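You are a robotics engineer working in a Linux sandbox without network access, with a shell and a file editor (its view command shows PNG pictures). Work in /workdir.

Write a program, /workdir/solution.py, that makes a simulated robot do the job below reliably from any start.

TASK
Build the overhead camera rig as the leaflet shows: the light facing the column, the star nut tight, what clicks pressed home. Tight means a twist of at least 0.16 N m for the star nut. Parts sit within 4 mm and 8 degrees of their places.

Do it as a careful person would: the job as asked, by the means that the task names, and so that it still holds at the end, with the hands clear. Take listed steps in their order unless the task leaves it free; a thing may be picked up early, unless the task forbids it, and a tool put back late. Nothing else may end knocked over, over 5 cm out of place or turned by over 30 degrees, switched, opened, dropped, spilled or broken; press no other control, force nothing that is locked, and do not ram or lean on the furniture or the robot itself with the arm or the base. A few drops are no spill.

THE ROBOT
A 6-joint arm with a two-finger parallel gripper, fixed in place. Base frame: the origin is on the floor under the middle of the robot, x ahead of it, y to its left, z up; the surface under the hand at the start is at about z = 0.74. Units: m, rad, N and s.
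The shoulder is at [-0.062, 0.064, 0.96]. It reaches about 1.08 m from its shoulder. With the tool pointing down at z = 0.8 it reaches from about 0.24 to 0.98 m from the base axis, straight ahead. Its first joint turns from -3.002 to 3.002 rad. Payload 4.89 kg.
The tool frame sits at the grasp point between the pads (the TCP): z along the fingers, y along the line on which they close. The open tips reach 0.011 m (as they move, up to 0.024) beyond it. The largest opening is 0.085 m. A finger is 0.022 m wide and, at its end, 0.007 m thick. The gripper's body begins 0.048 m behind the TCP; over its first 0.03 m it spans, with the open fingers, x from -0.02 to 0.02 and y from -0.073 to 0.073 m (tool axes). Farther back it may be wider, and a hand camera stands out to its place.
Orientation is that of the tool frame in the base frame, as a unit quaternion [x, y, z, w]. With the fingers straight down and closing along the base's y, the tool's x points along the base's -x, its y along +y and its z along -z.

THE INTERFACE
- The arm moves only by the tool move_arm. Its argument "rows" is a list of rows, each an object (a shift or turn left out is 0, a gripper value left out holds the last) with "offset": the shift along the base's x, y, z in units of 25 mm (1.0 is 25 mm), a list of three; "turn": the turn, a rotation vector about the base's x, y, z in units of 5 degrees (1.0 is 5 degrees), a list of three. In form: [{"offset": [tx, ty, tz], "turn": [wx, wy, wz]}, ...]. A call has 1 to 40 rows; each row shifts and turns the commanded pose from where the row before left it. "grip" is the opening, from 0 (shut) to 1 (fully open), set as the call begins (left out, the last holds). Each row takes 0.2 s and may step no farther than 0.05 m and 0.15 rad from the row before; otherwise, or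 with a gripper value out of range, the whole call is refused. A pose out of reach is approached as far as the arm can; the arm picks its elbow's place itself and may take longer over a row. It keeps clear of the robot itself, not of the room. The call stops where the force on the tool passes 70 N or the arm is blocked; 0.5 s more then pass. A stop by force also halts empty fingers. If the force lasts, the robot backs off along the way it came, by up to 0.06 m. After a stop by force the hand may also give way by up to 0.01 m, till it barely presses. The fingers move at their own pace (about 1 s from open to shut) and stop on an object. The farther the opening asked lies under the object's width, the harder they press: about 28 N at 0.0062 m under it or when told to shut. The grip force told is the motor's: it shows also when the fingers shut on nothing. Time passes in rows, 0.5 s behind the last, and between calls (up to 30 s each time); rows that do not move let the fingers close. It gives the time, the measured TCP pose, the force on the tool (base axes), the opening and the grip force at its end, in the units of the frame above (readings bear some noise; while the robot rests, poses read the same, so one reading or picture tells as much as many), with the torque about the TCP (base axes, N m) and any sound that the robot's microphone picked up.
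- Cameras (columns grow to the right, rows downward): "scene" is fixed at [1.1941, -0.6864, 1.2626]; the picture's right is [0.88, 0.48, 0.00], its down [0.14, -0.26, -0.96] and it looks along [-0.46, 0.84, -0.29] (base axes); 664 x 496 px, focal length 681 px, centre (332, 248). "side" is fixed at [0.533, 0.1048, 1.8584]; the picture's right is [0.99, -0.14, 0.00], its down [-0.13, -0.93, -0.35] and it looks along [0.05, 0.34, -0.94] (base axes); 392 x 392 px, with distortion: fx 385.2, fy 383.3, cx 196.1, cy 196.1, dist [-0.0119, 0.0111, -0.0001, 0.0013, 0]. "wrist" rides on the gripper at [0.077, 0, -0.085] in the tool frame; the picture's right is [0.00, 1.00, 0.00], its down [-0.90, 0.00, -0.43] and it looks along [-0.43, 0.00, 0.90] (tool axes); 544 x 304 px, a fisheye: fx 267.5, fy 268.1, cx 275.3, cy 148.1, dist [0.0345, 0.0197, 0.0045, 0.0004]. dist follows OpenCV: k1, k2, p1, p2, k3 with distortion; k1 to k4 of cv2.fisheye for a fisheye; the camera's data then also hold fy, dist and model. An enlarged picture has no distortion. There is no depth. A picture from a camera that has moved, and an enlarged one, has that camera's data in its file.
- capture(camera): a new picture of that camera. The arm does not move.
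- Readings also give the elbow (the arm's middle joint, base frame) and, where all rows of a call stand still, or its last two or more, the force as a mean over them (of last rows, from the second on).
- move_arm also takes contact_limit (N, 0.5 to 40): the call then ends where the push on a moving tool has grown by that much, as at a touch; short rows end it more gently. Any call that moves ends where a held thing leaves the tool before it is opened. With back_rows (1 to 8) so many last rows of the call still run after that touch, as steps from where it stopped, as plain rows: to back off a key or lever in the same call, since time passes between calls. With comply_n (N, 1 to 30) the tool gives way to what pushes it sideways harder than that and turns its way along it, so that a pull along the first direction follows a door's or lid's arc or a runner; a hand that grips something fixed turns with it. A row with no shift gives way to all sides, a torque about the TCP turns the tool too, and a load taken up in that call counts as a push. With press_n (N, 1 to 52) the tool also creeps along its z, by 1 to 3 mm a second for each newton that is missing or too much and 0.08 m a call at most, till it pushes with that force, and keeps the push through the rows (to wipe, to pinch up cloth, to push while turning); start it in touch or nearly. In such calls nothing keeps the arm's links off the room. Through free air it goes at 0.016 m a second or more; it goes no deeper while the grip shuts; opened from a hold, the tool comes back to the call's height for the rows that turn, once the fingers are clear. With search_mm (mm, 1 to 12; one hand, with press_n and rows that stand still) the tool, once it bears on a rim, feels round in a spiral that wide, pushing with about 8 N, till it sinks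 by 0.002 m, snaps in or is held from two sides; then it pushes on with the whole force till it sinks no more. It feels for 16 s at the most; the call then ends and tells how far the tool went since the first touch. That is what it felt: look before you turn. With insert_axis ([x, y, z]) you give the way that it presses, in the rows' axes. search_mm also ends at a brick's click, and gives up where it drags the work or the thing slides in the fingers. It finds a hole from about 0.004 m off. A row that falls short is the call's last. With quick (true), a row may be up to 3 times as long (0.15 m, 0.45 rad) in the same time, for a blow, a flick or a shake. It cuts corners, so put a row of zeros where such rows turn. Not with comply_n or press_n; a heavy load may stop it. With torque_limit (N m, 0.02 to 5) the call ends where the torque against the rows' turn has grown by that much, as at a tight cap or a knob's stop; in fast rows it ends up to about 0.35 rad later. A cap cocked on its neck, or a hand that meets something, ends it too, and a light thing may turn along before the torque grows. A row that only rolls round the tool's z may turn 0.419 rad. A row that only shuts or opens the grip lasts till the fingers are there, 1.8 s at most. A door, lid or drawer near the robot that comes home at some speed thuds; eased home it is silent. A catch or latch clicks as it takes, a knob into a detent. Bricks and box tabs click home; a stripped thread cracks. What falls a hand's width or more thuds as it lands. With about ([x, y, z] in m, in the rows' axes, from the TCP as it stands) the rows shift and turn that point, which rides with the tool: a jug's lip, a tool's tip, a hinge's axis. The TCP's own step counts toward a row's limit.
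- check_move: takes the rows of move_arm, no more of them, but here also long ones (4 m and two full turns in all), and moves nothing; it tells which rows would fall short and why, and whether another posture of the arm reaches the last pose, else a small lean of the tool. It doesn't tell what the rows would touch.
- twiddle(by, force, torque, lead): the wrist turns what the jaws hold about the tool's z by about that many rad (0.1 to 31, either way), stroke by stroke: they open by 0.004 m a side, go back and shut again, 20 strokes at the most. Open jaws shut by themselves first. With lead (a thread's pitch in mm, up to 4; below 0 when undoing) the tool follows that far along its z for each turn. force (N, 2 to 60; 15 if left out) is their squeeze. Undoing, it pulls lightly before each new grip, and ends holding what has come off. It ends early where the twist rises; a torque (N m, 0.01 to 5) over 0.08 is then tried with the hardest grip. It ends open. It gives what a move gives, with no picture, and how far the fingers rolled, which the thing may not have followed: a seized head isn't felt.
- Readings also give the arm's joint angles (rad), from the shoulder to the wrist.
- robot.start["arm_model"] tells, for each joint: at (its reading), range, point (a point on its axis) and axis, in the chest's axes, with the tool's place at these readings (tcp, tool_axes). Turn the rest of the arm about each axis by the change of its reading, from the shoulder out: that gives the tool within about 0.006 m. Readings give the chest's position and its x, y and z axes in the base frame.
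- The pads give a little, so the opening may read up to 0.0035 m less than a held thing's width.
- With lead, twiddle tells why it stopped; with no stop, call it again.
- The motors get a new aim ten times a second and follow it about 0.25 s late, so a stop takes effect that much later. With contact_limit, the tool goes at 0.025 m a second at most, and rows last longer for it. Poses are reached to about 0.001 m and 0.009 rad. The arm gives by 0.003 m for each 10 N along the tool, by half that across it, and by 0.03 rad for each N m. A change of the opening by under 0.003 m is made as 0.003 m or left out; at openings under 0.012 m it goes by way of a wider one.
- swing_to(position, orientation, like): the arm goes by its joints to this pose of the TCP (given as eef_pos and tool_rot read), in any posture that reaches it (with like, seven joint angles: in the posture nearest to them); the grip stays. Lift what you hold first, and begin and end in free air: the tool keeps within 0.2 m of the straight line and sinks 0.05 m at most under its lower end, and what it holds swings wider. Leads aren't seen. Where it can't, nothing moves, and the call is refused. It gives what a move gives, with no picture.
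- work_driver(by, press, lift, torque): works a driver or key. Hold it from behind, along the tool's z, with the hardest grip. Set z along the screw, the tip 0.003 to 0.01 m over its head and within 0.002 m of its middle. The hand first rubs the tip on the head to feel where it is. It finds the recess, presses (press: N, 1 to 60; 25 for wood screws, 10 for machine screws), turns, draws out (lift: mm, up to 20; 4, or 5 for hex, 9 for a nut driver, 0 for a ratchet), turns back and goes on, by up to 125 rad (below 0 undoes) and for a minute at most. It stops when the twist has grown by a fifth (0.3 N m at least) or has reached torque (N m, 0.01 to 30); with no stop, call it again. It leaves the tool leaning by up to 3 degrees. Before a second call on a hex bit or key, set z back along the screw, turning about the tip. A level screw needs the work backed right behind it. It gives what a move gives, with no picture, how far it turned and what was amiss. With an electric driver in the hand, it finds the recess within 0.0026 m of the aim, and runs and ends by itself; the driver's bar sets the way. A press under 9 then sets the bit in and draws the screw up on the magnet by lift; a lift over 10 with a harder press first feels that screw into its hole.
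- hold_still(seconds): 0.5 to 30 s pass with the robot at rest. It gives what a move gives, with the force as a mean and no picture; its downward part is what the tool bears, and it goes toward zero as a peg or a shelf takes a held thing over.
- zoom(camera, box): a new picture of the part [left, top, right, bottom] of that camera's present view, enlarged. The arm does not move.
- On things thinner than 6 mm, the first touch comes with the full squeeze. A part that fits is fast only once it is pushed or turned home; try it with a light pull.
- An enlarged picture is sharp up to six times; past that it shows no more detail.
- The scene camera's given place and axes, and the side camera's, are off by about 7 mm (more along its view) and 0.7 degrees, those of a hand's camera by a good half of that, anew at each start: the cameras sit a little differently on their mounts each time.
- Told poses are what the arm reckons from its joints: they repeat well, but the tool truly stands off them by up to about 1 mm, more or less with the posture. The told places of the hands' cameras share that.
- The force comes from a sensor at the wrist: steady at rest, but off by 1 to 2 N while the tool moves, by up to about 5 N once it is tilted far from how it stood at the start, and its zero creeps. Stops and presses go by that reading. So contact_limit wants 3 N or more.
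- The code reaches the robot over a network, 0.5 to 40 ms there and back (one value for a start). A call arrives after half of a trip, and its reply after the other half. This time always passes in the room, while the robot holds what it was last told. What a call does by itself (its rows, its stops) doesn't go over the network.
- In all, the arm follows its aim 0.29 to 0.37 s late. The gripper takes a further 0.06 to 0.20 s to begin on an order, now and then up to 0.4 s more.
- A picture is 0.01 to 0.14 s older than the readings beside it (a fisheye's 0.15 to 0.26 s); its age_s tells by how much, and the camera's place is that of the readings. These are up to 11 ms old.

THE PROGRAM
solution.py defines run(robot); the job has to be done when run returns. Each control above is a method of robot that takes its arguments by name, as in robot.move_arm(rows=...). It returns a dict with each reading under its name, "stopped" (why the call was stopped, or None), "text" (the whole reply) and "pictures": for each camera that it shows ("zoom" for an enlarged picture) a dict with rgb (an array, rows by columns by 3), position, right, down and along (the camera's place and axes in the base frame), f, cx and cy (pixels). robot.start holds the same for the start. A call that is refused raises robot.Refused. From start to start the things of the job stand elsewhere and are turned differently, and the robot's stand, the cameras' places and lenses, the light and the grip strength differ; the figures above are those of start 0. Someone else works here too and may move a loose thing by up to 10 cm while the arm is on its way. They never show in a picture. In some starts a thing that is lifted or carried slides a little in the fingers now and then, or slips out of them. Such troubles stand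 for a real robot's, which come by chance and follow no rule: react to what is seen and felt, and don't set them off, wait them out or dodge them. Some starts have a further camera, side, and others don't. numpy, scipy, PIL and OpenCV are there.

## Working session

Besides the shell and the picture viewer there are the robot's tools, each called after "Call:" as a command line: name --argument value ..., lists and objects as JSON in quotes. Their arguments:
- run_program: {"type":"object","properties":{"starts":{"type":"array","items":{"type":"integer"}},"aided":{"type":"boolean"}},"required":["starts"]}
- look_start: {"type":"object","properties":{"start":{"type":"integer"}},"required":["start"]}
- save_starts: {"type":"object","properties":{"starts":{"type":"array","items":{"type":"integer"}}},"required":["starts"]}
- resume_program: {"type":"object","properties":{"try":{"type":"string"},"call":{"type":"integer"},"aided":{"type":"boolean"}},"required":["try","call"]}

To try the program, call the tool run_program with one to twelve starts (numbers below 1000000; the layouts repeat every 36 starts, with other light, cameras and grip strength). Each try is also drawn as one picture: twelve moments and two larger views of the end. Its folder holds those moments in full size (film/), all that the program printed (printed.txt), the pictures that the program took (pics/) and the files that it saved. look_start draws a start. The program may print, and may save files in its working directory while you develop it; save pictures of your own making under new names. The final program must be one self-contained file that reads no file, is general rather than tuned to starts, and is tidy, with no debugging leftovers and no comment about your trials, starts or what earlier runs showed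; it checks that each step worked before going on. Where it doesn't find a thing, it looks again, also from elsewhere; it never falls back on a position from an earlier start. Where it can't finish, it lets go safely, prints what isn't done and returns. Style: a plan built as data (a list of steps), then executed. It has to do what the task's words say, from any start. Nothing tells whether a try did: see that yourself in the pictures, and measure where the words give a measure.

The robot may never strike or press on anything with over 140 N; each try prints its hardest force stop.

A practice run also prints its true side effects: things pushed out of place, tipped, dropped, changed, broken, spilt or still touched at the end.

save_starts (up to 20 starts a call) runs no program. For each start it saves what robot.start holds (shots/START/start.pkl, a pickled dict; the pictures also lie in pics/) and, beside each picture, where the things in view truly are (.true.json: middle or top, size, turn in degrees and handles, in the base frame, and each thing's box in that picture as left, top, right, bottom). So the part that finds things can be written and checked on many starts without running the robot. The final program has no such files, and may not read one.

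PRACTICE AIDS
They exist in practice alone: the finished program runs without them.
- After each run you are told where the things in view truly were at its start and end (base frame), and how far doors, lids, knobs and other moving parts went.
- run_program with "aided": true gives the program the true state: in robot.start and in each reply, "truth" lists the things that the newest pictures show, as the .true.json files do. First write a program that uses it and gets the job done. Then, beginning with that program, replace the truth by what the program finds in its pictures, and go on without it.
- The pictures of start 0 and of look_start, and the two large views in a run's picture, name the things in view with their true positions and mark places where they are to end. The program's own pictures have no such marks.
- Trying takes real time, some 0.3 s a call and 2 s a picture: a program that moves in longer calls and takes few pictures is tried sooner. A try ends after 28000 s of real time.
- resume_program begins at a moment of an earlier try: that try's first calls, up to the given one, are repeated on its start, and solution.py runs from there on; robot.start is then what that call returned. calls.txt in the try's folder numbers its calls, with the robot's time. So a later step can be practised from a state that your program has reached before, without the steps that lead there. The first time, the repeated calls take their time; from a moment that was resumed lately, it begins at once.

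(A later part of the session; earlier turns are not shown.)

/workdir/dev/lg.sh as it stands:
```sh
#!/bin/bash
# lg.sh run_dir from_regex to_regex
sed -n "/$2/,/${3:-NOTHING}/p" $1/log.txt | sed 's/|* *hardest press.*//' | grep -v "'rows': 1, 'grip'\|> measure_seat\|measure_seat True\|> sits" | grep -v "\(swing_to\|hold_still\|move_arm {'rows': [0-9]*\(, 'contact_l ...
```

```bash
cd /workdir && cat dev/i_eyes.py dev/log.py
```

```text
# ---------------------------------------------------------------- looking at the work

GOOD_FIT, STEADY = 0.42, np.r_[COARSE, FINE[-3:]]


class Scout:
    """Finds and measures things with the hand camera, and keeps the bench's notes up to date."""

    def __init__(self, hand, bench):
        self.hand, self.bench, self.rng = hand, bench, hand.rng
        self.overview, self.wrong = [], []

    def caution(self, height, margin):
        """The room, with everything on the table up to this height taken as filled."""
        return self.bench.room(margin) + Solids.box((-0.6, -0.35, 0), (0.6, 0, height)).at(self.bench.table)

    def survey(self, world):
        """Overlapping views of the whole table, from other sides than the last time."""
        hand, table, views = self.hand, self.bench.table, []
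        for x in np.linspace(-0.48, 0.48, 7) * (-1 if (inv(table) @ hand.tool)[0, 3] > 0 else 1):
            patch = carry(table, grid(x + np.linspace(-0.15, 0.15, 4), np.linspace(-0.33, 0.015, 5), [0.01]))
            view = hand.look(patch, 0.37, world, table, self.bench.hiders(*LOOSE), (62, 72, 82), views[-1:] + self.overview)
            views += [view] if view else []
        if not views:
            raise Setback('there is no way to see the table')
        self.overview = views
        return views

    def explore(self):
        """Finds the table, the stand, the hand camera's error and every part."""
        hand, bench = self.hand, self.bench
        hand.grip(FULL_OPENING)
        views = self.survey(self.caution(0.13, 0.025))
        hand.eye.cast = colour_cast([view.rgb for view in views])
        rough = find_table([view.picture for view in views], hand.arm.base).pose
        bench.table = refine(TABLE, rough, views, blurs=np.r_[10, 8, 6, 4, 3, 2] * MM, tie=FLAT).pose
        fits = search(STAND, views, bench.feet(0.008, bench.table[:3, 3], 0.5), self.rng, count=3)
        if not fits:
            raise Setback('the stand is not to be seen')
        stand, close = fits[0], []
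        points = carry(stand.pose, grid(np.linspace(-0.11, 0.11, 4), np.linspace(-0.06, 0.06, 3), [0.03]))
        for _ in range(8):
            view = hand.look(points, 0.24, self.caution(0.13, 0.01), bench.table, bench.room(), (45, 60, 80), close)
            close += [view] if view else []
            if len(close) >= 5:
                stand = calibrate(stand.pose, close, self.rng)
                if stand.quality > 0.62:
                    break
        if len(close) < 5 or stand.quality < 0.55:
            hand.eye.error = np.zeros(6)
            raise Setback('the views of the stand do not agree')
        bench.table = levelled(refine(TABLE, bench.table, views, blurs=np.r_[6, 4, 3, 2] * MM, tie=FLAT).pose)
        bench.poses[STAND] = stand.pose
        for board in BOARDS:
            fits = search(board, views, bench.feet(0.012), self.rng, bench.hiders(), count=4)
            if fits:
                bench.poses[board] = refine(board, levelled(fits[0].pose), views, bench.hiders(), tie=FLAT).pose
        bench.identify(LOOSE, views, bench.feet(), self.rng)

    def look_around(self):
        """Finds the stand and all loose parts anew."""
        bench = self.bench
        self.hand.grip(FULL_OPENING)
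        height = max(0.13, *(carry(bench.poses[part], part.hull)[:, 2].max() - TABLE_HEIGHT for part in bench.rig))
        views = self.survey(self.caution(height, 4 * MM))
        hiders = bench.room()
        noted = refine(STAND, bench.poses[STAND], views, hiders, tie=FLAT)
        feet = bench.feet(0.008, bench.poses[STAND][:3, 3], 0.15) * (1, 1, 0) + TABLE_HEIGHT * Z
        found = max([noted] + search(STAND, views, feet, self.rng, hiders, count=3), key=lambda fit: fit.quality)
        bench.move(STAND, noted.pose if noted.quality > 0.9 * found.quality else levelled(found.pose))
        bench.identify([part for part in LOOSE if part not in bench.rig], views, bench.feet(), self.rng, self.wrong)

    def inspect(self, part, points=None, count=2, unlike=(), through=None):
        """Close views of a part, or of some points in its frame, from different sides."""
        bench, views = self.bench, []
        if not self.hand.load and self.hand.width < FULL_OPENING - 3 * MM:
            self.hand.spread(bench.obstacles())
        points = carry(bench.poses[part], part.hull[::3] if points is None else points)
        distance = max(0.17, 1.1 * np.ptp(points, axis=0).max())
        for _ in range(count):
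            view = self.hand.look(points, distance, bench.obstacles(), bench.table, bench.hiders(part, through), unlike=[*unlike, *views])
            views += [view] if view else []
        if not views:
            raise Setback(f'there is no way to see the {part.name}')
        return views

    def best_fit(self, part, views):
        """The part's pose near where it was noted, in whichever way it rests."""
        bench = self.bench
        guess, hiders = bench.poses[part], bench.hiders(part)
        fits = [refine(part, guess, views, hiders)] + sift(part, scattered(part, guess, self.rng, 10, 25), views, self.rng, hiders, 2)
        fits += search(part, views, bench.feet(0.005, part.middle(guess), 0.04), self.rng, hiders, count=4)
        fit = max(fits, key=lambda fit: bench.likelihood(part, fit))
        return refine(part, part.righted(fit.pose), views, hiders, FINE)

    def locate(self, part):
        """Measures a loose part closely, and looks around again if it is not as noted; returns the views."""
        bench = self.bench
        for attempt in range(5):
            if part in bench.poses:
                views = self.inspect(part)
                fit = self.best_fit(part, views)
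                if 0.6 * GOOD_FIT < fit.quality < GOOD_FIT:
                    bench.poses[part] = fit.pose
                    views = self.inspect(part, unlike=views)
                    fit = self.best_fit(part, views)
                if fit.quality > GOOD_FIT - 0.03 * attempt:
                    bench.poses[part] = fit.pose
                    return views + self.orient_light(views) if part is LIGHT else views
                self.wrong = self.wrong[-2:] + [(part, bench.poses.pop(part))]
            self.look_around()
        self.wrong = []
        raise Setback(f'the {part.name} is not to be found')

    def orient_light(self, views):
        """Notes which of the light's faces has the dots; returns the further views that this took."""
        bench, more = self.bench, []
        for _ in range(4):
            vote = light_vote(bench.poses[LIGHT], views + more, bench.hiders(LIGHT))
            if abs(vote) > 0.2:
                bench.poses[LIGHT] = bench.poses[LIGHT] @ turned(Z, 180 * (vote < 0))
                return more
            more += self.inspect(LIGHT, count=1, unlike=views + more)
        raise Setback('neither face of the light is to be seen')

    def measure_stand(self):
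        """Measures the stand and moves the notes of the whole rig with it."""
        bench = self.bench
        for _ in range(3):
            views = self.inspect(STAND, grid(np.linspace(-0.11, 0.11, 4), np.linspace(-0.07, 0.07, 3), [0.02]))
            hiders, guess = bench.hiders(STAND), bench.poses[STAND]
            fits = sift(STAND, scattered(STAND, guess, self.rng, (20, 20, 0), (0, 0, 10)), views, self.rng, hiders, 2)
            fit = max((refine(STAND, levelled(T), views, hiders, tie=FLAT) for T in [guess] + [fit.pose for fit in fits]),
                      key=lambda fit: fit.quality)
            if fit.quality > 0.5:
                return bench.move(STAND, fit.pose)
            self.look_around()
        raise Setback('the stand is not to be found')

    def follow_up(self, base, views):
        """Measures a part of the rig anew, if the views show enough of it; False if they don't show it as expected."""
        bench, hiders = self.bench, self.bench.hiders(base)
        if base is CAMERA:
            found = self.follow_up(BOOM, views)
            seat = CAMERA.aligned(bench.seat(STEP_FOR[CAMERA]), bench.poses[CAMERA])
            fit = refine(base, seat, views, bench.hiders(base), STEADY, leeway(0.7, (0.4, 0.4, 4)) if found else leeway(3, (1, 1, 4)))
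        else:
            guess, tie = bench.poses[base], FLAT if base is STAND else leeway(4, (1, 1, 3))
            others = scattered(base, guess, self.rng, 6, (1.5, 1.5, 2), count=1500)
            others = others[distinct(base, others, likeness(base, others, views, 1.5 * MM), 3, 3 * MM)]
            fits = [refine(base, levelled(T) if base is STAND else T, views, hiders, STEADY, tie) for T in [guess, *others]]
            fit = max([fits[0]] + [fit for fit in fits[1:] if fit.quality > 1.15 * fits[0].quality], key=lambda fit: fit.quality)
        if fit.quality < GOOD_FIT - 0.08 or fit.shown < 80:
            return False
        bench.move(base, fit.pose)
        return True

    def surroundings(self, step, within):
        """Points of the rig near a step's seat, in the frame of the part that takes it."""
        bench, seat = self.bench, (np.array(step.at) + step.depth * Z) * MM
        points = step.onto.hull
        if step.onto is CAMERA:
            points = np.r_[points, carry(inv(bench.poses[CAMERA]) @ bench.poses[BOOM], BOOM.hull)]
        return points[np.linalg.norm(points - seat, axis=1) < within]

    def measure_seat(self, step):
        """Measures the place that takes the step's part; False if the part that offers it is not to be seen there."""
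        views = self.inspect(step.onto, self.surroundings(step, 0.09))
        if self.follow_up(step.onto, views):
            return True
        self.measure_stand()
        return self.follow_up(step.onto, self.inspect(step.onto, self.surroundings(step, 0.12), 3, views))

    def check_load(self, points=()):
        """Measures how the part sits in the fingers; returns the view, which also shows the given points."""
        hand, (part, grip, _) = self.hand, self.hand.load
        hand.rest()
        hand.require_load()
        guess, hiders, blurs = hand.tool @ grip, self.bench.hiders(), STEADY[2:]
        near = carry(guess, part.hull[np.linalg.norm(carry(grip, part.hull), axis=1) < 0.09])
        view = hand.snap(np.concatenate([near, np.reshape(points, (-1, 3))]))
        tie = leeway((3, 0.5, 3), (0.7, 4, 0.7), grip[:3, :3].T)
        fit = refine(part, guess, [view], hiders, blurs, tie)
        slips = scattered(part, guess, self.rng, (10, 0, 10), (0, 25, 0), hand.tool[:3, :3])
        slips = slips[distinct(part, slips, likeness(part, slips, [view], 1.5 * MM), 5, 3 * MM)]
        for other in (refine(part, T, [view], hiders, blurs, tie) for T in slips):
            if other.quality > 1.15 * fit.quality + 0.03 and other.shown > 0.5 * fit.shown:
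                fit = other
        hand.load = hand.load._replace(grip=inv(hand.tool) @ fit.pose)
        return view

    def misfit(self, step, T):
        """How a pose of the step's part lies to its seat: offset across, height, tilt, turn."""
        seat = self.bench.seat(step)
        relative = inv(seat) @ step.part.aligned(T, seat)
        turn = 0 if step.twist else abs(np.arctan2(relative[1, 0], relative[0, 0]))
        return np.hypot(*relative[:2, 3]), relative[2, 3], angle_between(relative[:3, 2], Z), turn

    def view_seat(self, step):
        """Views of the step's part in its seat and of what bears it."""
        seated = step.part.hull[::3] + np.array(step.at) * MM
        return self.inspect(step.onto, np.r_[seated, self.surroundings(step, 0.06)[::2]], through=step.part)

    def sits(self, step, views):
        """Whether the views show the step's part in its seat; notes its pose."""
        bench, part = self.bench, step.part
        self.follow_up(step.onto, views)
        seat, hiders = bench.seat(step), bench.hiders(part)
        starts = [seat @ turned(Z, degrees) for degrees in ((0, 20, 40) if step.twist else (0,))]
        tie = leeway(1.5, (2, 2, 4) if part is BOOM else (1, 1, 6))
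        home = max((refine(part, T, views, hiders, STEADY, tie) for T in starts), key=lambda fit: fit.quality)
        astray = sift(part, scattered(part, seat, self.rng, 8, 12), views, self.rng, hiders, 2)
        fit = max([home] + [fit._replace(quality=fit.quality / 1.2) for fit in astray], key=lambda fit: fit.quality)
        T = part.righted(fit.pose) if step.twist else part.aligned(part.righted(fit.pose), seat)
        bench.poses[part] = T @ turned(Z, 180) if part is LIGHT and light_vote(T, views, hiders) < -0.2 else T
        across, height, tilt, turn = self.misfit(step, bench.poses[part])
        return fit.quality > 0.3 and np.hypot(across, height) < 3.3 * MM and max(tilt, turn) < np.radians(6.5)

_LOG=[];_PICS=[];_FITS=[];_T=[0];_TRUTH={}
def _say(*a): _LOG.append(f'{_T[0]:6.1f} '+' '.join(str(x) for x in a))
np.set_printoptions(precision=2,suppress=True,linewidth=200)
_fu=Scout.follow_up
def _follow(self,base,views):
    g=self.bench.poses[base];_quiet[0]+=1
    try: r=_fu(self,base,views)
    finally: _quiet[0]-=1
    T=self.bench.poses[base];f=refine(base,T,views,self.bench.hiders(base),FINE[-1:],leeway(.01,.01))
    _say('   follow',base.name,r,(base.middle(T)-base.middle(g))/MM);return r
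Scout.follow_up=_follow
class _Rb:
    def __init__(s,r): s.r=r;s.Refused=r.Refused;s.start=r.start;s.n=0
    def __getattr__(s,k):
        def f(**a):
            try: r=getattr(s.r,k)(**a)
            except s.r.Refused as e: _say('   REFUSED',k,str(e)[:200]);raise
            s.n+=1;_T[0]=r.get('time_s',_T[0])
            for t in r.get('truth') or []: _TRUTH[t['name']]=t
            extra=[l for l in r.get('text','').split('\n') if l.split(':')[0] not in('time_s','eef_pos','tool_rot','wrist_force','mean force','ft_torque','width','gripper_force','joint angles','elbow','chest position','chest axes','stopped') and not l.startswith(('joints allow','hardest press')) and not l.startswith('stopped in')]
            if k=='zoom' and 'heard' in r['text']: _say('   zoom heard')
            if k not in('zoom','capture') and (extra or r['stopped'] or k not in('swing_to','hold_still')):
                _say(f'   #{s.n}',k,{x:(np.round(v,3).tolist() if x!='rows' else len(v)) for x,v in a.items() if x not in('like','orientation','position','insert_axis')},np.array(r['eef_pos'])*1000,'F',np.array(r['wrist_force']),'M',r['ft_torque'],'w',r['width'],r['gripper_force'],(r['stopped'] or '').split('; the comm')[0],' | '.join(extra)[:300])
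            return r
        return f
_view_init=View.__init__
def _vi(self,picture,eye,opening):
    _view_init(self,picture,eye,opening);self.id=len(_PICS)
    _PICS.append(dict(pic={**picture,'rgb':cv2.imencode('.png',picture['rgb'])[1]},opening=opening,t=_T[0],truth=dict(_TRUTH)))
View.__init__=_vi
_refine=refine;_quiet=[0]
def refine(part,guess,views,hiders=Solids(),*a,**k):
    f=_refine(part,guess,views,hiders,*a,**k)
    if not _quiet[0]:
        d=f.pose@inv(guess)
        _say('  fit',len(_FITS),part.name,[v.id for v in views],f'q={f.quality:.2f} n={f.shown:.0f} moved',(part.middle(f.pose)-part.middle(guess))/MM,np.degrees(rotvec(d[:3,:3])),'at',part.middle(f.pose)/MM,f'tilt {np.degrees(angle_between(f.pose[:3,2],Z)):.1f}')
        _FITS.append(dict(part=part.name,guess=guess,pose=f.pose,views=[v.id for v in views],q=f.quality,hiders=(hiders.poses,hiders.halves,hiders.rounds),error=views[0].eye.error))
    return f
def _hush(fn):
    def g(*a,**k):
        _quiet[0]+=1
        try: return fn(*a,**k)
        finally: _quiet[0]-=1
    return g
search=_hush(search);sift=_hush(sift);calibrate=_hush(calibrate)
def _trace(cls,name):
    fn=getattr(cls,name)
    def g(self,*a,**k):
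        x=a[0] if a else None;x=getattr(x,'part',x)
        _say('>',name,getattr(x,'name',''),f'#{_R[0].n}')
        try: r=fn(self,*a,**k)
        except Setback as e: _say('! Setback in',name,e);raise
        if name in('sits','measure_seat'): _say('  ',name,r,*([np.array(self.misfit(a[0],self.bench.poses[a[0].part]))*(1e3,1e3,57.3,57.3)] if name=='sits' else []))
        elif name=='identify': _say('   poses',{p.name[:4]:(p.middle(T)/MM).round().astype(int).tolist() for p,T in self.poses.items()})
        elif name in('lower','press'): _say('   height',round(self.height(a[0])/MM,1),self.hand.clicks,self.hand.pops)
        return r
    setattr(cls,name,g)
for _n in 'take set_down line_up lower press tamp secure screw set_aside clear_for advance review'.split(): _trace(Builder,_n)
for _n in 'explore look_around locate measure_stand measure_seat sits'.split(): _trace(Scout,_n)
_pt=plan_transfer
def plan_transfer(hand,bench,part,*a,**k):
    r=_pt(hand,bench,part,*a,**k)
    _say('   transfer',part.name,round(r.cost,2),'w',r.width,'z',r.hold[:3,2],'at',r.hold[:3,3]/MM,'q',r.q,'stop',None if r.stopover is None else ((inv(bench.table)@r.stopover)[:3,3]/MM,r.stopover[2,:3]));return r
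_ps=plan_shift
def plan_shift(hand,bench):
    r=_ps(hand,bench)
    if r: d=inv(bench.table)@r[0];e=inv(bench.table)@bench.poses[STAND];_say('   shift',e[:2,3]/MM,np.degrees(np.arctan2(e[1,0],e[0,0])).round(),'->',d[:2,3]/MM,np.degrees(np.arctan2(d[1,0],d[0,0])).round(),[p.name for p in r[2]])
    return r
_lv=light_vote
def light_vote(*a): r=_lv(*a);_say('   light vote',round(r,2));return r
_cl=Scout.check_load
def _check(self,*a):
    g=self.hand.load.grip;_quiet[0]+=1
    try: v=_cl(self,*a)
    finally: _quiet[0]-=1
    h=self.hand;refine(h.load.part,h.tool@h.load.grip,[v],self.bench.hiders(),FINE[-1:],leeway(.01,.01))
    _say('   load',round(h.pull,1),'N moved',(h.load.part.middle(h.load.grip)-h.load.part.middle(g))/MM,np.degrees(rotvec(h.load.grip[:3,:3]@g[:3,:3].T)));return v
Scout.check_load=_check
_trace(Bench,'identify')
_run=run;_R=[];_B=[]
_binit=Builder.__init__
def _bi(self,robot): _B.append(self);_binit(self,robot)
Builder.__init__=_bi
def run(robot):
    import traceback
    _R.append(_Rb(robot))
    try: _run(_R[0])
    except Exception: print(traceback.format_exc()[-900:])
    finally:
        b=_B[0];open('log.txt','w').write('\n'.join(_LOG)+'\n')
        pickle.dump(dict(pics=_PICS,fits=_FITS,mount=b.hand.eye.mount,error=b.hand.eye.error,cast=b.hand.eye.cast,table=b.bench.table,poses={p.name:T for p,T in b.bench.poses.items()},start={k:v for k,v in robot.start.items() if k!='pictures'}),open('log.pkl','wb'))
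        print('cpu',round(time.process_time()))
```

```bash
cd /workdir && cat dev/d_parts.py dev/c_shape.py
```

```text
# ---------------------------------------------------------------- the parts

COLOURS = BLACK, SLATE, METAL, WHITE, RED, BLUE, YELLOW, PINE, TEAK = range(1, 10)
UPRIGHT, INVERTED = np.eye(3), spin(X, np.pi)
ON_FRONT, ON_BACK, ON_SIDE = spin(Y, -np.pi / 2), spin(Y, np.pi / 2), spin(X, np.pi / 2)


def sphere_points(count):
    z = 1 - (2 * np.arange(count) + 1) / count
    turn = np.arange(count) * np.pi * (3 - np.sqrt(5))
    return np.c_[np.sqrt(1 - z * z) * np.cos(turn), np.sqrt(1 - z * z) * np.sin(turn), z]


def spread(weights, count):
    """Indices of `count` items, picked evenly by weight."""
    total = np.cumsum(weights)
    return np.searchsorted(total, (np.arange(count) + 0.5) / count * total[-1])


class Part:
    """A thing's shape in its own frame, z up as assembled.

    turns: how many equal turns about z leave it the same; rests: the ways it can lie;
    holds: (middle in mm, closing axis, width in mm) of the places where the pads may take it, the best first;
    reversible: it looks the same either way up; squash: for a soft part, how far (mm) the pads may press it in.
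    """
    DIRECTIONS = sphere_points(400)
    SKETCH_EDGES, SKETCH_SKIN = 48, 24

    def __init__(self, name, pieces, turns=1, rests=(UPRIGHT,), holds=(), spacing=1.5, reversible=False, squash=0):
        self.name, self.turns, self.rests, self.holds = name, turns, rests, holds
        self.reversible, self.squash = reversible, squash * MM
        self.symmetries = pose(spin(Z, np.arange(turns) * 2 * np.pi / turns))
        bodies = [piece for piece in pieces if piece.colour]
        self.solids = sum((piece.solid for piece in bodies), Solids())
        self.core = sum((piece.core for piece in bodies), Solids())
        self.corners = np.concatenate([piece.rings.reshape(-1, 3) for piece in bodies])
        self.centre = (self.corners.min(axis=0) + self.corners.max(axis=0)) / 2
        self.radius = np.linalg.norm(self.corners - self.centre, axis=1).max()
        self._sample_edges(np.concatenate([piece.edges for piece in pieces]), spacing * MM)
        self._sample_skin(bodies, sum((piece.gap for piece in pieces), Solids()))
        self.hull = np.concatenate([self.skin[::6], self.corners[::1 + len(self.corners) // 100]])
        self.sketched = np.zeros(len(self.DIRECTIONS), bool)
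        self.sketch_points = np.zeros((len(self.DIRECTIONS), 2 * self.SKETCH_EDGES + self.SKETCH_SKIN, 3), np.float32)
        self.sketch_colours = np.zeros((len(self.DIRECTIONS), self.SKETCH_SKIN), int)

    def _sample_edges(self, edges, spacing):
        lengths = np.linalg.norm(edges[:, 1] - edges[:, 0], axis=1)
        total = np.cumsum(lengths)
        along = np.arange(spacing / 2, total[-1], spacing)
        which = np.searchsorted(total, along)
        start, end, self.left, self.right, self.lift, self.bright = edges[which].transpose(1, 0, 2)
        self.tangents = unit(end - start)
        self.points = end - self.tangents * (total[which] - along)[:, None]
        self.creased = ((self.left * self.right).sum(axis=1) < 0.87) | self.bright.any(axis=1)

    def _sample_skin(self, bodies, gaps):
        meshes = [piece.triangles() for piece in bodies]
        colours = np.repeat([piece.colour for piece in bodies], [len(mesh) for mesh in meshes])
        mesh = np.concatenate(meshes)
        areas = np.cross(mesh[:, 1] - mesh[:, 0], mesh[:, 2] - mesh[:, 0])
        which = spread(np.linalg.norm(areas, axis=1), 600)
        points = np.einsum('ni,nij->nj', np.random.default_rng(0).dirichlet([1, 1, 1], len(which)), mesh[which])
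        normals = unit(areas[which])
        bare = (self.core.distance(points + normals * MM) > 0) & (gaps.distance(points) > 0)
        self.skin, self.normals, self.colours = points[bare], normals[bare], colours[which][bare]

    def seen_edges(self, eye):
        """Indices of the edge points that show from the eye, and which of them lie on the outline."""
        sight = eye - self.points
        left, right = (sight * self.left).sum(axis=1) > 0, (sight * self.right).sum(axis=1) > 0
        seen = np.flatnonzero((left != right) | (left & self.creased))
        seen = seen[~self.core.hide(self.points[seen] + self.lift[seen] / 2, eye)]
        return seen, (left != right)[seen] | self.bright[seen].any(axis=1)

    def seen_skin(self, eye):
        """Indices of the surface points that show from the eye, and how squarely they face it."""
        facing = (unit(eye - self.skin) * self.normals).sum(axis=1)
        seen = np.flatnonzero(facing > 0.05)
        seen = seen[~self.core.hide(self.skin[seen] + self.normals[seen] * MM, eye)]
        return seen, facing[seen]

    def sketches(self, eyes):
        """For each eye: edge points, the same moved along their edges, surface points; and the latter's colours."""
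        nearest = (unit(eyes - self.centre) @ self.DIRECTIONS.T).argmax(axis=1)
        for k in np.unique(nearest[~self.sketched[nearest]]):
            eye = self.centre + self.DIRECTIONS[k] * max(0.35, 2 * self.radius)
            seen, outline = self.seen_edges(eye)
            length = np.linalg.norm(np.cross(self.tangents[seen], self.DIRECTIONS[k]), axis=1)
            edges = seen[spread(length * np.where(outline, 1, 0.4), self.SKETCH_EDGES)]
            seen, facing = self.seen_skin(eye)
            skin = seen[spread(facing, self.SKETCH_SKIN)]
            self.sketch_points[k] = np.r_[self.points[edges], self.points[edges] + self.tangents[edges] * MM, self.skin[skin]]
            self.sketch_colours[k], self.sketched[k] = self.colours[skin], True
        return self.sketch_points[nearest], self.sketch_colours[nearest]

    def laid(self, rot, foot):
        """Poses with these rotations whose middle is over `foot` and whose lowest point is level with it."""
        at = foot - rot @ self.centre
        at[..., 2] = foot[..., 2] - (rot[..., 2, :] @ self.hull.T).min(axis=-1)
        return pose(rot, at)

    def middle(self, T):
        return carry(T, self.centre[None])[..., 0, :]

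    def righted(self, T):
        """For a part that is the same either way up, the pose in which it is upright."""
        return T @ pose(INVERTED, self.centre - INVERTED @ self.centre) if self.reversible and T[2, 2] < 0 else T

    def aligned(self, T, other):
        """Of the poses in which the part looks as at T, the one turned most like the other pose."""
        if self.turns == ROUND:
            return pose(frame(T[:3, 2], other[:3, 0]), T[:3, 3])
        equals = T @ self.symmetries
        return equals[(equals[:, :3, 0] @ other[:3, 0]).argmax()]

    def differ(self, A, B):
        """How far two poses are apart in place and in turn, the part's symmetry allowed for."""
        turn = Rotation.from_matrix(A[:3, :3].T @ B[:3, :3] @ self.symmetries[:, :3, :3]).magnitude().min()
        return np.linalg.norm(self.middle(A) - self.middle(B)), angle_between(A[:3, 2], B[:3, 2]) if self.turns == ROUND else turn


def socket(colour, outline, hole, bottom, top, bevel, at):
    return [Piece(colour, outline, straight(bottom, top, 0, 0.5), at), Mouth(hole, top, bevel, at)]


ROUND, TABLE_HEIGHT = 24, 0.74
TABLE = Part('table', [Piece(TEAK, oblong(970, 340), straight(-2, 0), (0, -150))], spacing=6)
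COLUMN_BOARD = Part('column board', [Piece(PINE, oblong(250, 240), straight(0, 8, 0, 0.5))]
                    + socket(PINE, oblong(35, 35), oblong(25, 25), 8, 16, 0, (-50, 80))
                    + socket(PINE, oblong(35, 35), oblong(25, 25), 8, 16, 0, (50, 80)), spacing=3)
CAMERA_BOARD = Part('camera board', [Piece(PINE, oblong(240, 240), straight(0, 8, 0, 0.5))]
                    + socket(PINE, disc(44), disc(34), 8, 16, 0, (-63, 79))
                    + socket(PINE, oblong(27, 27), oblong(17, 17), 8, 16, 0, (66, 79)), spacing=3)
STAND = Part('stand', [Piece(SLATE, oblong(260, 180), straight(0, 18, 0.6, 0.6)), Line(oblong(95.5, 71.5), 18, 1.7, (25, 0))]
             + socket(BLACK, oblong(36.8, 36.8), oblong(22.7, 22.7), 18, 44, 2, (-95, 0))
             + socket(BLACK, oblong(28.8, 28.8), oblong(14.7, 14.7), 18, 34, 2, (95, 55)),
             holds=[(at, axis, width) for at, width in (((-95, 0, 35), 36.8), ((95, 55, 29), 28.8)) for axis in (X, Y)], spacing=2)
BLACK_COLUMN = Part('black column', [Piece(BLACK, oblong(22, 22), straight(0, 95)),
                                     Piece(METAL, oblong(15, 15), straight(95, 116, 0, 2))],
                    4, (UPRIGHT, ON_SIDE), [(76 * Z, X, 22), (58 * Z, X, 22)])
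SILVER_COLUMN = Part('silver column', [Piece(METAL, oblong(22, 22), straight(0, 65)), Mouth(oblong(15.7, 15.7), 0, 2, way=-1),
                                       Piece(METAL, oblong(15, 15), straight(65, 85, 0, 2)),
                                       Piece(METAL, disc(5.7), straight(85, 100, 0, 1))],
                     4, (UPRIGHT, ON_SIDE), [(48 * Z, X, 22), (34 * Z, X, 22)])
BOOM = Part('boom', [Piece(RED, oblong(32, 32), straight(0, 19.6)), Mouth(oblong(15.8, 15.8), 20),
                     Piece(RED, oblong(70, 24), straight(0, 13.6), (-51, 0)),
                     Piece(RED, oblong(72, 24), straight(0, 13.6), (52, 0)),
                     Piece(METAL, disc(10), straight(14, 54, 0, 1.2), (-66, 0)),
                     Piece(METAL, disc(8), straight(14, 27, 0, 1.2), (57, 0)),
                     Piece(RED, disc(68), straight(0, 13.6), (120, 0)), Mouth(disc(32.4), 14, 2.5, (120, 0)),
                     Piece(RED, oblong(24, 4), straight(14, 22), (120, 25)),
                     Piece(RED, oblong(24, 4), straight(14, 22), (120, -25))],
            1, (UPRIGHT, ON_SIDE, ON_SIDE.T, INVERTED), [(10 * Z, Y, 32), (16.5 * Z, X, 32), ((33, 0, 7), Y, 24)], spacing=2)
NUT = Part('star nut', [Piece(BLACK, disc(34, lobe=1.15), straight(7.4, 20, 0, 1.5)), Piece(BLACK, disc(18), straight(0, 7.4)),
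                        Mouth(disc(6.3), 20), Mouth(disc(6), 0, 1, way=-1)],
           6, (UPRIGHT, INVERTED, spin(X, 0.8)), [(14 * Z, Y, 33), (10 * Z, Z, 20)], spacing=1)
WEIGHT = Part('counterweight', [Piece(METAL, disc(48), straight(0, 28, 1, 1)), Mouth(disc(10.6), 28, 2),
                                Mouth(disc(10.6), 0, 2, way=-1)],
              ROUND, (UPRIGHT, ON_SIDE), [(15 * Z, X, 47.5), (14 * Z, Z, 28)], reversible=True)
CAMERA = Part('camera', [Piece(BLACK, oblong(53.7, 43.7, 2.7), rounded(24.5, 58.5, 2.7)), Piece(BLACK, disc(31.7), straight(0, 24.5, 1.5))]
              + [Piece(BLACK, rail(44, 15.4, 20, degrees), straight(58.5, 63.5, 0, 2)) for degrees in (0, 180)]
              + [Piece(BLACK, rail(24, 21.4, 25, degrees), straight(58.5, 63.5, 0, 2)) for degrees in (90, 270)],
              2, (UPRIGHT, ON_SIDE, ON_FRONT, INVERTED), [(43 * Z, X, 54), (45 * Z, Y, 44), (31.5 * Z, Z, 60)])
BATTERY = Part('battery', [Piece(YELLOW, oblong(42, 30), straight(0, 22, 0, 1))],
               2, (UPRIGHT, ON_SIDE, ON_FRONT), [(14 * Z, Y, 30), (14 * Z, X, 42), (11 * Z, Z, 22)], spacing=1, reversible=True)
MICROPHONE = Part('microphone', [Piece(METAL, disc(22), straight(0, 40, 0.6, 0.6)), Piece(BLACK, disc(16), straight(40, 60, 0, 2)),
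                                 Mouth(disc(8.3), 0, 2, way=-1)],
                  ROUND, (ON_SIDE, UPRIGHT, INVERTED), [(27 * Z, X, 22), (20 * Z, X, 22), (30 * Z, Z, 60)], spacing=1)
WINDSCREEN = Part('windscreen', [Piece(BLUE, disc(36), [(0, 0), (0, 30), (7.3, 40.5)]), Mouth(disc(16.6), 0, 2, way=-1)],
                  ROUND, (UPRIGHT, ON_SIDE, INVERTED), [(19 * Z, X, 36), (20 * Z, Z, 40)], squash=4)
LIGHT = Part('light', [Piece(WHITE, oblong(20, 56, 3), rounded(45, 85, 3)), Piece(BLACK, oblong(14, 14), straight(0, 45))],
             1, (ON_FRONT, UPRIGHT, ON_SIDE, INVERTED, ON_BACK), [(65 * Z, X, 20), (65 * Z, Y, 56), (31 * Z, Y, 14), (31 * Z, X, 14)])
BOARDS = [COLUMN_BOARD, CAMERA_BOARD]
LOOSE = [BOOM, WINDSCREEN, BATTERY, LIGHT, CAMERA, BLACK_COLUMN, WEIGHT, MICROPHONE, NUT, SILVER_COLUMN]

# ---------------------------------------------------------------- shapes

class Solids:
    """Boxes and upright cylinders, each with its own pose, for distances and lines of sight."""

    def __init__(self, poses=(), halves=(), rounds=()):
        self.poses, self.halves = np.reshape(poses, (-1, 4, 4)), np.reshape(halves, (-1, 3))
        self.rounds = np.asarray(rounds, bool)

    @staticmethod
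    def box(low, high):
        low, high = np.asarray(low, float), np.asarray(high, float)
        return Solids(pose(None, (low + high) / 2), (high - low) / 2, [False])

    def __add__(self, other):
        return Solids(*(np.concatenate([getattr(self, k), getattr(other, k)]) for k in ('poses', 'halves', 'rounds')))

    def at(self, T):
        return Solids(T @ self.poses, self.halves, self.rounds)

    def grown(self, margin):
        return Solids(self.poses, self.halves + margin, self.rounds)

    def distance(self, points, reach=0.1):
        """Signed distance of points (..., 3) to the nearest solid, capped at reach."""
        flat = points.reshape(-1, 3)
        nearest = np.full(len(flat), reach)
        low, high = flat.min(axis=0) - reach, flat.max(axis=0) + reach
        for T, half, is_round in zip(self.poses, self.halves, self.rounds):
            span = np.abs(T[:3, :3]) @ half
            if (T[:3, 3] - span > high).any() or (T[:3, 3] + span < low).any():
                continue
            x, y, z = np.abs(T[:3, :3].T @ flat.T - (T[:3, 3] @ T[:3, :3])[:, None])
            a, c = (np.hypot(x, y) if is_round else x) - half[0], z - half[2]
            b = np.full_like(a, -1) if is_round else y - half[1]
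            outside = np.sqrt(np.maximum(a, 0) ** 2 + np.maximum(b, 0) ** 2 + np.maximum(c, 0) ** 2)
            np.minimum(nearest, outside + np.minimum(np.maximum(np.maximum(a, b), c), 0), out=nearest)
        return nearest.reshape(points.shape[:-1])

    def between(self, point, radius, eyes):
        """The solids that may stand between a ball and any of the eyes."""
        if not len(self.poses):
            return self
        sights = np.linspace(point, eyes, 20).reshape(-1, 3)
        outside = np.maximum(np.abs(carry(inv(self.poses), sights)) - self.halves[:, None], 0)
        near = np.linalg.norm(outside, axis=-1).min(axis=1) < radius
        return Solids(self.poses[near], self.halves[near], self.rounds[near])

    def hide(self, points, eye):
        """Which points (n, 3) are hidden from the eye."""
        if not len(self.poses) or not len(points):
            return np.zeros(len(points), bool)
        back = inv(self.poses)
        start = carry(back, points)
        ray = carry(back, eye[None]) - start
        ray[np.abs(ray) < 1e-9] = 1e-9
        a, b = (-self.halves[:, None] - start) / ray, (self.halves[:, None] - start) / ray
        enter, leave = np.minimum(a, b).max(axis=-1), np.maximum(a, b).min(axis=-1)
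        if self.rounds.any():
            s, r = start[self.rounds, :, :2], ray[self.rounds, :, :2]
            rr = (r * r).sum(axis=-1)
            middle = -(s * r).sum(axis=-1) / rr
            square = middle ** 2 - ((s * s).sum(axis=-1) - self.halves[self.rounds, :1] ** 2) / rr
            chord = np.where(square > 0, np.sqrt(np.abs(square)), -1)
            enter[self.rounds] = np.maximum(enter[self.rounds], middle - chord)
            leave[self.rounds] = np.minimum(leave[self.rounds], middle + chord)
        return (np.maximum(enter, 0) < np.minimum(leave, 1)).any(axis=0)


def oblong(length, width, radius=0):
    """Outline of a rectangle, as a function of how far it is drawn in."""
    corners = np.array([(1, 1), (-1, 1), (-1, -1), (1, -1)])
    if not radius:
        return lambda inset: corners * (np.array([length, width]) / 2 - inset)
    a = np.radians(np.arange(4)[:, None] * 90 + np.linspace(0, 90, 5)).ravel()
    centres = np.repeat(corners * (np.array([length, width]) / 2 - radius), 5, axis=0)
    return lambda inset: centres + max(radius - inset, 0.01) * np.c_[np.cos(a), np.sin(a)]


def disc(diameter, lobe=0):
    """Outline of a circle or, with lobes, of a six-pointed star knob."""
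    a = np.linspace(0, 2 * np.pi, 72 if lobe else 40, endpoint=False)
    return lambda inset: (diameter / 2 - inset + lobe * (np.cos(6 * a) - 1))[:, None] * np.c_[np.cos(a), np.sin(a)]


def rail(length, inner, outer, degrees):
    """Outline of a bar that lies beside the middle, turned about it; only its inner face is drawn in."""
    half, rot = length / 2, spin(Z, np.radians(degrees))[:2, :2]
    return lambda inset: np.array([(half, outer), (-half, outer), (-half, inner + inset), (half, inner + inset)]) @ rot.T


def straight(bottom, top, bevel_bottom=0, bevel_top=0):
    """Profile [(inset, z)] of a straight piece with bevelled ends."""
    return ([(bevel_bottom, bottom)] if bevel_bottom else []) + [(0, bottom + abs(bevel_bottom))] \
        + [(0, top - abs(bevel_top))] + ([(bevel_top, top)] if bevel_top else [])


def rounded(bottom, top, radius):
    """Profile of a piece with rounded ends."""
    arc = [(radius * (1 - np.sin(a)), radius * (1 - np.cos(a))) for a in np.linspace(0, np.pi / 2, 5)]
    return [(i, bottom + z) for i, z in arc] + [(i, top - z) for i, z in arc[::-1]]


def sweep(outline, profile, at):
    """An outline drawn along a profile, both in mm: its rings of corners and the normals of its faces."""
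    rings = MM * np.array([np.c_[outline(inset) + at, np.full(len(outline(0)), z)] for inset, z in profile])
    along = np.roll(rings, -1, axis=1) - rings
    return rings, unit(np.cross(along[:-1] + along[1:], rings[1:] - rings[:-1]))


def ring_edges(rings, below, above, lift, bright=0):
    """Edges as rows of: both ends, both faces' normals, a step into free air, the bright side if known."""
    fields = np.broadcast_arrays(rings, np.roll(rings, -1, axis=1), below, above, lift, bright)
    return np.stack(fields, axis=2).reshape(-1, 6, 3)


class Piece:
    """A solid piece of one colour."""
    gap = Solids()

    def __init__(self, colour, outline, profile, at=(0, 0)):
        self.colour = colour
        self.rings, self.faces = rings, faces = sweep(outline, profile, at)
        cap = np.broadcast_to(Z, faces[:1].shape)
        below, above, beside = np.concatenate([-cap, faces]), np.concatenate([faces, cap]), np.roll(faces, 1, axis=1)
        upright = np.stack([rings[:-1], rings[1:], beside, faces, unit(beside + faces) * MM, 0 * faces], axis=2)
        self.edges = np.concatenate([ring_edges(rings, below, above, unit(below + above) * MM), upright.reshape(-1, 6, 3)])
        low, high = rings.min(axis=(0, 1)), rings.max(axis=(0, 1))
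        radii = np.linalg.norm(outline(0), axis=1) * MM
        is_round = len(radii) > 20
        half = np.r_[[radii.max()] * 2, (high - low)[2] / 2] if is_round else (high - low) / 2
        self.solid = Solids(pose(None, (low + high) / 2), half, [is_round])
        self.core = Solids(self.solid.poses, half - 0.2 * MM - is_round * np.ptp(radii) * (X + Y), [is_round])
        cut = max(inset for inset, _ in profile) * MM
        self.core.halves -= 0.45 * cut * np.array([1, 1, 0.3])

    def triangles(self):
        """The surface as triangles (n, 3, 3) that turn anticlockwise seen from outside."""
        ends = self.rings[[0, -1]].mean(axis=1, keepdims=True) + 0 * self.rings[:1]
        here = np.concatenate([ends[:1], self.rings, ends[1:]])
        onward = np.roll(here, -1, axis=1)
        halves = [(here[:-1], onward[:-1], onward[1:]), (here[:-1], onward[1:], here[1:])]
        return np.concatenate([np.stack(corners, axis=2).reshape(-1, 3, 3) for corners in halves])


class Mouth:
    """The rim of a hole that opens upward (way = 1) or downward (way = -1) at height z."""
    colour = None

    def __init__(self, outline, z, bevel=0, at=(0, 0), way=1):
        profile = [(0, z - way * (bevel + 1)), (0, z - way * bevel)] + ([(-bevel, z)] if bevel else [])
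        rings, faces = sweep(outline, profile, at)
        faces = np.concatenate([-way * faces, np.broadcast_to(way * Z, faces[:1].shape)])
        self.edges = ring_edges(rings[1:], faces[:-1], faces[1:], Z * ((z + way) * MM - rings[1:, :, 2:]))
        self.gap = Solids(pose(None, rings[-1].mean(axis=0)), np.ptp(rings[-1], axis=0) / 2 + Z * MM, [len(rings[0]) > 20])


class Line:
    """A bright line drawn on a level face."""
    colour, gap = None, Solids()

    def __init__(self, outline, z, width, at=(0, 0)):
        rings, outward = sweep(outline, [(0, z), (0, z + 1)], at)
        rings = sweep(outline, [(-width / 2, z), (width / 2, z)], at)[0]
        self.edges = ring_edges(rings, Z, Z, Z * MM, np.concatenate([-outward, outward]))
```

```bash
cd /workdir && W=220 dev/lg.sh runs/024_start0 "> advance windscreen" | head -90
```

```text
 801.8 > advance windscreen #480
 808.8 fit 86 microphone [84,85] q=0.45 n=387 moved [-0 0 -0.] [-0 -0 -0.] at [629.53 537.16 962.62] tilt 1.6
 808.8 follow microphone True [-0.24 1.05 -1.]
 808.8 > locate windscreen #487
 816.9 fit 87 windscreen [86,87] q=0.56 n=174 moved [0.7 0.29 -0.67] [-0.91 0.55 -0.45] at [864.78 117.83 768.55] tilt 0.2
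 816.9 fit 88 windscreen [86,87] q=0.52 n=176 moved [-0.01 -0.11 0.4] [0.03 -0 0.08] at [864.77 117.76 768.9] tilt 0.2
 816.9 transfer windscreen 0.48 w 0.036000000000000004 z [0 0 -1.] at [0 0 31.77] q [-0.02 0.98 1.06 2.03 1.57 2.77] stop None
 816.9 > take windscreen #494
 824.2 fit 89 windscreen [86,87,88] q=0.53 n=251 moved [0.33 0.2 0.1] [0.02 -0.03 -0.28] at [865.11 117.96 769.] tilt 0.2
 824.2 fit 90 windscreen [88] q=0.47 n=76 moved [0.22 0.09 0.17] [0.16 -0.48 -0.24] at [865.33 118.05 769.17] tilt 0.4
 830.1 #503 {6,cl: 15} [865.3 117.8 789.3] F [0.6 -0.6 -0.4] M [0.11,0.07,0.01] w 0.0347 0.2 stopped in row 3: the held thing left the tool 
 831.6 ! Setback in advance the hand was stopped: stopped in row 3: the held thing left the tool; the commanded pose is now the measured one
 832.7 > set_down #505
 838.2 fit 91 windscreen [89] q=0.48 n=71 moved [0 -0 -0.] [0 0 -0.] at [881.46 149.22 784.18] tilt 33.6
 838.2 load 0.5 N moved [-7.54 0.63 9.13] [0.61 -33.53 0.2]
 844.1 fit 92 windscreen [90] q=0.46 n=67 moved [0 0 -0.] [-0 0 -0.] at [888.38 152.3 792.51] tilt 1.8
 844.1 load 0.8 N moved [-1.36 0.73 -0.01] [0.57 -1.5 0.38]
 849.8 #517 {15,cl: 3} [886.4 149.2 789.] F [1.2 0.4 0.3] M [-0.01,0.06,0.07] w 0.0331 2.5 STOP14 
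 852.6 > advance windscreen #519
 863.5 fit 93 microphone [91,92] q=0.49 n=377 moved [-0 0 0.] [0 -0 -0.] at [629.36 537.03 962.64] tilt 1.4
 863.5 follow microphone True [-0.16 -0.13 0.02]
 863.5 > locate windscreen #528
 872.2 fit 94 windscreen [93,94] q=0.09 n=184 moved [1.88 2.51 2.59] [16.7 -11.32 0.64] at [889.82 156.47 769.22] tilt 19.9
 872.2 fit 95 windscreen [93,94] q=0.51 n=138 moved [-0.17 -0.14 0.05] [-0.07 0.05 0.36] at [887.63 171.61 767.62] tilt 0.4
 872.2 transfer windscreen 0.54 w 0.036000000000000004 z [0 0 -1.] at [0 0 31.77] q [0.05 1.06 0.89 1.95 1.58 -0.18] stop None
 872.2 > take windscreen #535
 878.9 fit 96 windscreen [93,94,95] q=0.50 n=213 moved [0.14 0.03 0.52] [0.11 -0.09 0.1] at [887.77 171.64 768.14] tilt 0.3
 878.9 fit 97 windscreen [95] q=0.42 n=75 moved [-0.03 -0 0.09] [0.13 -0.21 -2.01] at [887.74 171.64 768.23] tilt 0.2
 887.6 ! Setback in take the fingers did not get hold of the windscreen
 887.6 ! Setback in advance the fingers did not get hold of the windscreen
 887.6 > advance windscreen #545
 896.2 fit 98 microphone [96,97] q=0.49 n=387 moved [-0 0 0.] [0 0 -0.] at [628.83 536.95 961.95] tilt 1.6
 896.2 follow microphone True [-0.53 -0.09 -0.69]
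 896.2 > locate windscreen #553
 906.1 fit 99 windscreen [98,99] q=0.59 n=163 moved [0.98 0.41 -0.17] [0.58 0.21 -4.64] at [888.75 172.05 767.97] tilt 0.4
 906.1 fit 100 windscreen [98,99] q=0.56 n=162 moved [0.03 0.17 0.06] [-0.18 -0.09 0.95] at [888.77 172.24 768.] tilt 0.1
 906.1 transfer windscreen 0.46 w 0.036000000000000004 z [-0.25 0.07 -0.97] at [3.19 -0.86 31.33] q [0.12 1.09 0.86 1.96 1.83 1.51] stop None
 906.1 > take windscreen #561
 912.5 fit 101 windscreen [98,99,100] q=0.56 n=242 moved [-0.2 0.18 0.11] [0.13 0.03 -0.18] at [888.57 172.42 768.11] tilt 0.3
 912.5 fit 102 windscreen [100] q=0.48 n=79 moved [-0.01 0.19 0.09] [0.45 -0.01 1.23] at [888.55 172.61 768.2] tilt 0.7
 920.6 ! Setback in advance the windscreen has left the fingers
 921.6 > look_around #572
 927.9 ! Setback in look_around there is no way to see the table
 927.9 > advance windscreen #575
 968.4 fit 103 microphone [101,102] q=0.43 n=382 moved [0 -0 -0.] [-0 0 0.] at [629.77 536.02 961.88] tilt 1.6
 968.4 follow microphone True [0.94 -0.92 -0.07]
 968.4 > locate windscreen #582
 968.4 > look_around #582
 991.9 fit 104 stand [103,104,105,106,107,108,109] q=0.62 n=1011 moved [-1.24 -1.03 -0.4] [0.18 0.15 -0.05] at [653.3 507.55 762.05] tilt 0.1
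 991.9 > identify #604
 991.9 poses {stan: [653,508,762],colu: [404,674,749],came: [664,485,939],blac: [597,583,817],silv: [596,583,904],boom: [616,555,945],star: [596,582,949],coun: [560,636,950],batt: [664,484,976],micr: [629,534,962],ligh: 
1008.3 fit 105 windscreen [110,111] q=0.50 n=151 moved [1.39 -1.85 3.99] [2.4 0.98 0.63] at [890.93 172.49 767.76] tilt 0.1
1008.3 fit 106 windscreen [110,111] q=0.45 n=151 moved [-0.23 -0.16 0.31] [-0.07 -0.19 -2.98] at [890.71 172.33 768.07] tilt 0.2
1008.3 transfer windscreen 0.71 w 0.036000000000000004 z [0 0 -1.] at [0 0 31.77] q [0.05 1.07 0.88 1.95 1.57 -0.19] stop None
1008.3 > take windscreen #611
1013.2 fit 107 windscreen [110,111,112] q=0.47 n=225 moved [-0.08 -0.07 0.38] [-0.02 0.11 2.12] at [890.62 172.26 768.44] tilt 0.2
1013.2 fit 108 windscreen [112] q=0.44 n=75 moved [-0.43 -0.1 0.53] [-0.11 0.44 1.24] at [890.19 172.16 768.97] tilt 0.4
1021.1 fit 109 windscreen [113] q=0.48 n=59 moved [-0 0 0.] [0 -0 0.] at [887.29 171.42 796.61] tilt 10.2
1021.1 load 0.4 N moved [3.62 0.24 -3.14] [-0.37 -10.1 0.06]
1021.1 > line_up windscreen #621
1027.4 fit 110 windscreen [114] q=0.53 n=59 moved [0 -0 -0.] [-0 0 0.] at [631.39 531.93 1023.08] tilt 2.6
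1027.4 load -0.4 N moved [0.81 -0.63 -0.54] [-1.15 0.3 -0.37]
1027.4 fit 111 microphone [114] q=0.28 n=57 moved [0.24 1.12 0.63] [-0.15 0.14 0.01] at [629.3 535.49 962.26] tilt 1.8
1029.7 > lower windscreen #629
1032.5 #630 {11,cl: 4} [629.1 538.6 1011.8] F [0.2 -0.7 0.4] M [0.14,0.04,0.06] w 0.0329 3.2 
1034.7 #631 {8,cl: 4} [629.4 538.2 1002.4] F [1.2 -0.8 0.9] M [0.16,0.12,0.04] w 0.0329 2.8 STOP8 
1034.7 height 3.8 0 0
1034.7 > press windscreen #631
1036.4 #632 {4,press_n: 6.0} [629 537.9 1000.6] F [1.6 -0.9 4.2] M [0.12,0.03,0.05] w 0.0329 3.2 
1037.9 #633 {4,press_n: 10.0} [629 538.3 996.] F [1.5 -1.1 4.4] M [0.14,0.08,0.05] w 0.0329 2.6 
1040.2 #634 {8,press_n: 1.0} [629.1 538.5 996.3] F [0.9 -0.9 1.2] M [0.15,0.1,0.05] w 0.0329 2 
1040.2 ! Setback in press the windscreen has left the fingers
1040.2 ! Setback in advance the windscreen has left the fingers
```

```bash
cd /workdir && W=200 dev/lg.sh runs/024_start0 "^1040.2 ! Setback in advance" | grep -v " fit " | head -50; echo ------; W=200 dev/lg.sh runs/024_start2 "> advance light" | head -60
```

```text
1040.2 ! Setback in advance the windscreen has left the fingers
------
 887.6 > advance light #572
 887.6 REFUSED swing_to it found no way there; nothing moved
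 892.8 #573 {39} [438.5 480.1 1074.6] F [-2 -2.6 1.5] M [0.32,0.0,0.35] w 0.0853 0.1 out of reach,approached as far as the arm can: row 14 (row 14: the arm would meet the robots body; short by 0.005 m
 906 fit 108 stand [105,106] q=0.57 n=442 moved [0 0 -0.] [-0 0 0.] at [534.81 476.46 761.94] tilt 0.1
 906 follow stand True [-0.56 0.59 -0.45]
 906 > locate light #582
 915.3 fit 109 light [107,108] q=0.88 n=414 moved [0.7 -0.99 1.72] [-0.17 -0.76 0.15] at [860.46 219.3 759.47] tilt 95.3
 915.3 fit 110 light [107,108] q=0.85 n=413 moved [0.04 -0.14 0.32] [-0.13 0.05 -0.03] at [860.5 219.16 759.79] tilt 95.4
 915.3 light vote 0.92
 915.3 transfer light 13.11 w 0.014 z [-0.97 0 0.26] at [21.24 0 25.31] q [0.05 1.13 0.71 1.65 1.43 -1.74] stop (array([270.05,-244.84,18.]),array([1.,-0.,0.]))
 915.3 > take light #590
 930.9 fit 111 light [107,108,109] q=0.85 n=541 moved [-0.68 0.07 -0.31] [-0.15 0.05 -0.06] at [859.82 219.22 759.48] tilt 95.6
 930.9 fit 112 light [109] q=0.77 n=128 moved [0.05 -0.12 0.15] [-0.15 0.08 -0.03] at [859.87 219.1 759.63] tilt 95.7
 938.3 fit 113 light [110] q=0.74 n=48 moved [-0 -0 0.] [0 -0 -0.] at [858.71 219.38 784.39] tilt 95.6
 938.3 load 0.9 N moved [-0.34 1.06 0.08] [0.05 -0.11 0.02]
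 938.3 > set_down #602
 942.6 fit 114 light [111] q=0.78 n=47 moved [-0 -0 0.] [-0 -0 -0.] at [645.05 213.62 783.62] tilt 90.4
 942.6 load -0.7 N moved [0.54 0.04 -0.9] [0.04 0.53 0.04]
 947.4 #609 {15,cl: 3} [645.2 197.7 780.3] F [0.8 -0.2 1.3] M [0.0,0.11,0.05] w 0.014 39 STOP9 
 950 > advance light #611
 960.9 fit 115 stand [112,113] q=0.63 n=337 moved [0 0 0.] [-0 0 0.] at [534.49 476.16 762.14] tilt 0.2
 960.9 follow stand True [-0.32 -0.3 0.2]
 960.9 > locate light #619
 970.8 fit 116 light [114,115] q=0.87 n=427 moved [0.84 0.69 -0.34] [0.15 0.17 -0.58] at [644.9 215.68 758.93] tilt 89.8
 970.8 fit 117 light [114,115] q=0.84 n=427 moved [0.13 -0.05 0.27] [-0.07 0 0.01] at [645.02 215.64 759.2] tilt 89.9
 970.8 light vote 1.03
 970.8 transfer light 8.05 w 0.056 z [-0.87 0 -0.5] at [15.31 0 73.84] q [0.36 0.76 1.55 2.1 2.05 1.99] stop (array([240 ,-214.79,8.]),array([-0.,0.,1.]))
 970.8 > take light #627
 980.4 fit 118 light [114,115,116] q=0.79 n=573 moved [-0.16 0.01 -0.81] [0.34 -0.04 -0.01] at [644.86 215.65 758.39] tilt 89.5
 980.4 fit 119 light [116] q=0.62 n=146 moved [0.02 0.09 -0.01] [0.23 -0.03 0.02] at [644.88 215.74 758.38] tilt 89.3
 988.7 fit 120 light [117] q=0.54 n=104 moved [0 0 0.] [-0 -0 0.] at [644.67 216.56 784.01] tilt 89.8
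 988.7 load 1 N moved [0.5 -0 -0.76] [-0.07 -0.33 -0.1]
 988.7 > set_down #638
 993.9 fit 121 light [118] q=0.67 n=104 moved [-0 -0 0.] [-0 0 -0.] at [643.97 214.67 816.37] tilt 0.1
 993.9 load -0.5 N moved [0.79 -0.56 0.24] [-0.03 0.12 0.1]
 998.9 #645 {15,cl: 3} [656.3 204.6 821.9] F [3.5 0.2 0.9] M [-0.09,0.28,0.31] w 0.056 37.7 STOP10 
1001.6 > advance light #647
1017 fit 122 stand [119,120] q=0.49 n=341 moved [0 0 -0.] [0 0 0.] at [534.81 476.21 762.04] tilt 0.2
1017 follow stand True [0.32 0.05 -0.1]
1017 > locate light #658
1025.5 fit 123 light [121,122] q=0.85 n=246 moved [-0.82 -0.84 -0.87] [0.49 0.03 -0.07] at [644.01 213.66 791.43] tilt 0.1
1025.5 fit 124 light [121,122] q=0.85 n=245 moved [-0.14 -0.03 0.13] [-0.05 0.19 0.02] at [643.86 213.63 791.56] tilt 0.3
1025.5 light vote 0.16
1030.7 light vote 0.75
1030.7 transfer light 3 w 0.02 z [0 0.97 -0.26] at [0 -8.57 67.3] q [-0.23 1.02 2.16 4.27 0.61 2.75] stop None
1030.7 > take light #668
1040 fit 125 light [121,122,123,124] q=0.82 n=543 moved [0.75 -0.01 0.25] [-0 -0.19 -0.01] at [644.62 213.62 791.8] tilt 0.1
1040 fit 126 light [124] q=0.81 n=128 moved [-0.2 -0.22 0.29] [0.07 -0.11 0.04] at [644.41 213.4 792.09] tilt 0.1
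1048.8 fit 127 light [125] q=0.67 n=43 moved [-0 0 0.] [-0 -0 0.] at [644.13 213.74 816.47] tilt 0.4
1048.8 load 1.4 N moved [-0.08 -0.45 -0.21] [0.04 0.53 -0.22]
1048.8 > line_up light #681
1052.5 REFUSED swing_to it found no way there; nothing moved
1052.5 ! Setback in line_up there is no free way
1052.5 ! Setback in advance there is no free way
1053.5 > set_down #683
1053.5 REFUSED swing_to it found no way there; nothing moved
1053.5 ! Setback in set_down there is no free way
1058.5 > set_down #684
1066 fit 128 light [126] q=0.67 n=43 moved [-0 0 0.] [0 0 -0.] at [644.47 214.86 816.16] tilt 0.4
1066 load 0.8 N moved [0.53 0.08 0.32] [-0.1 0.03 0.27]
```

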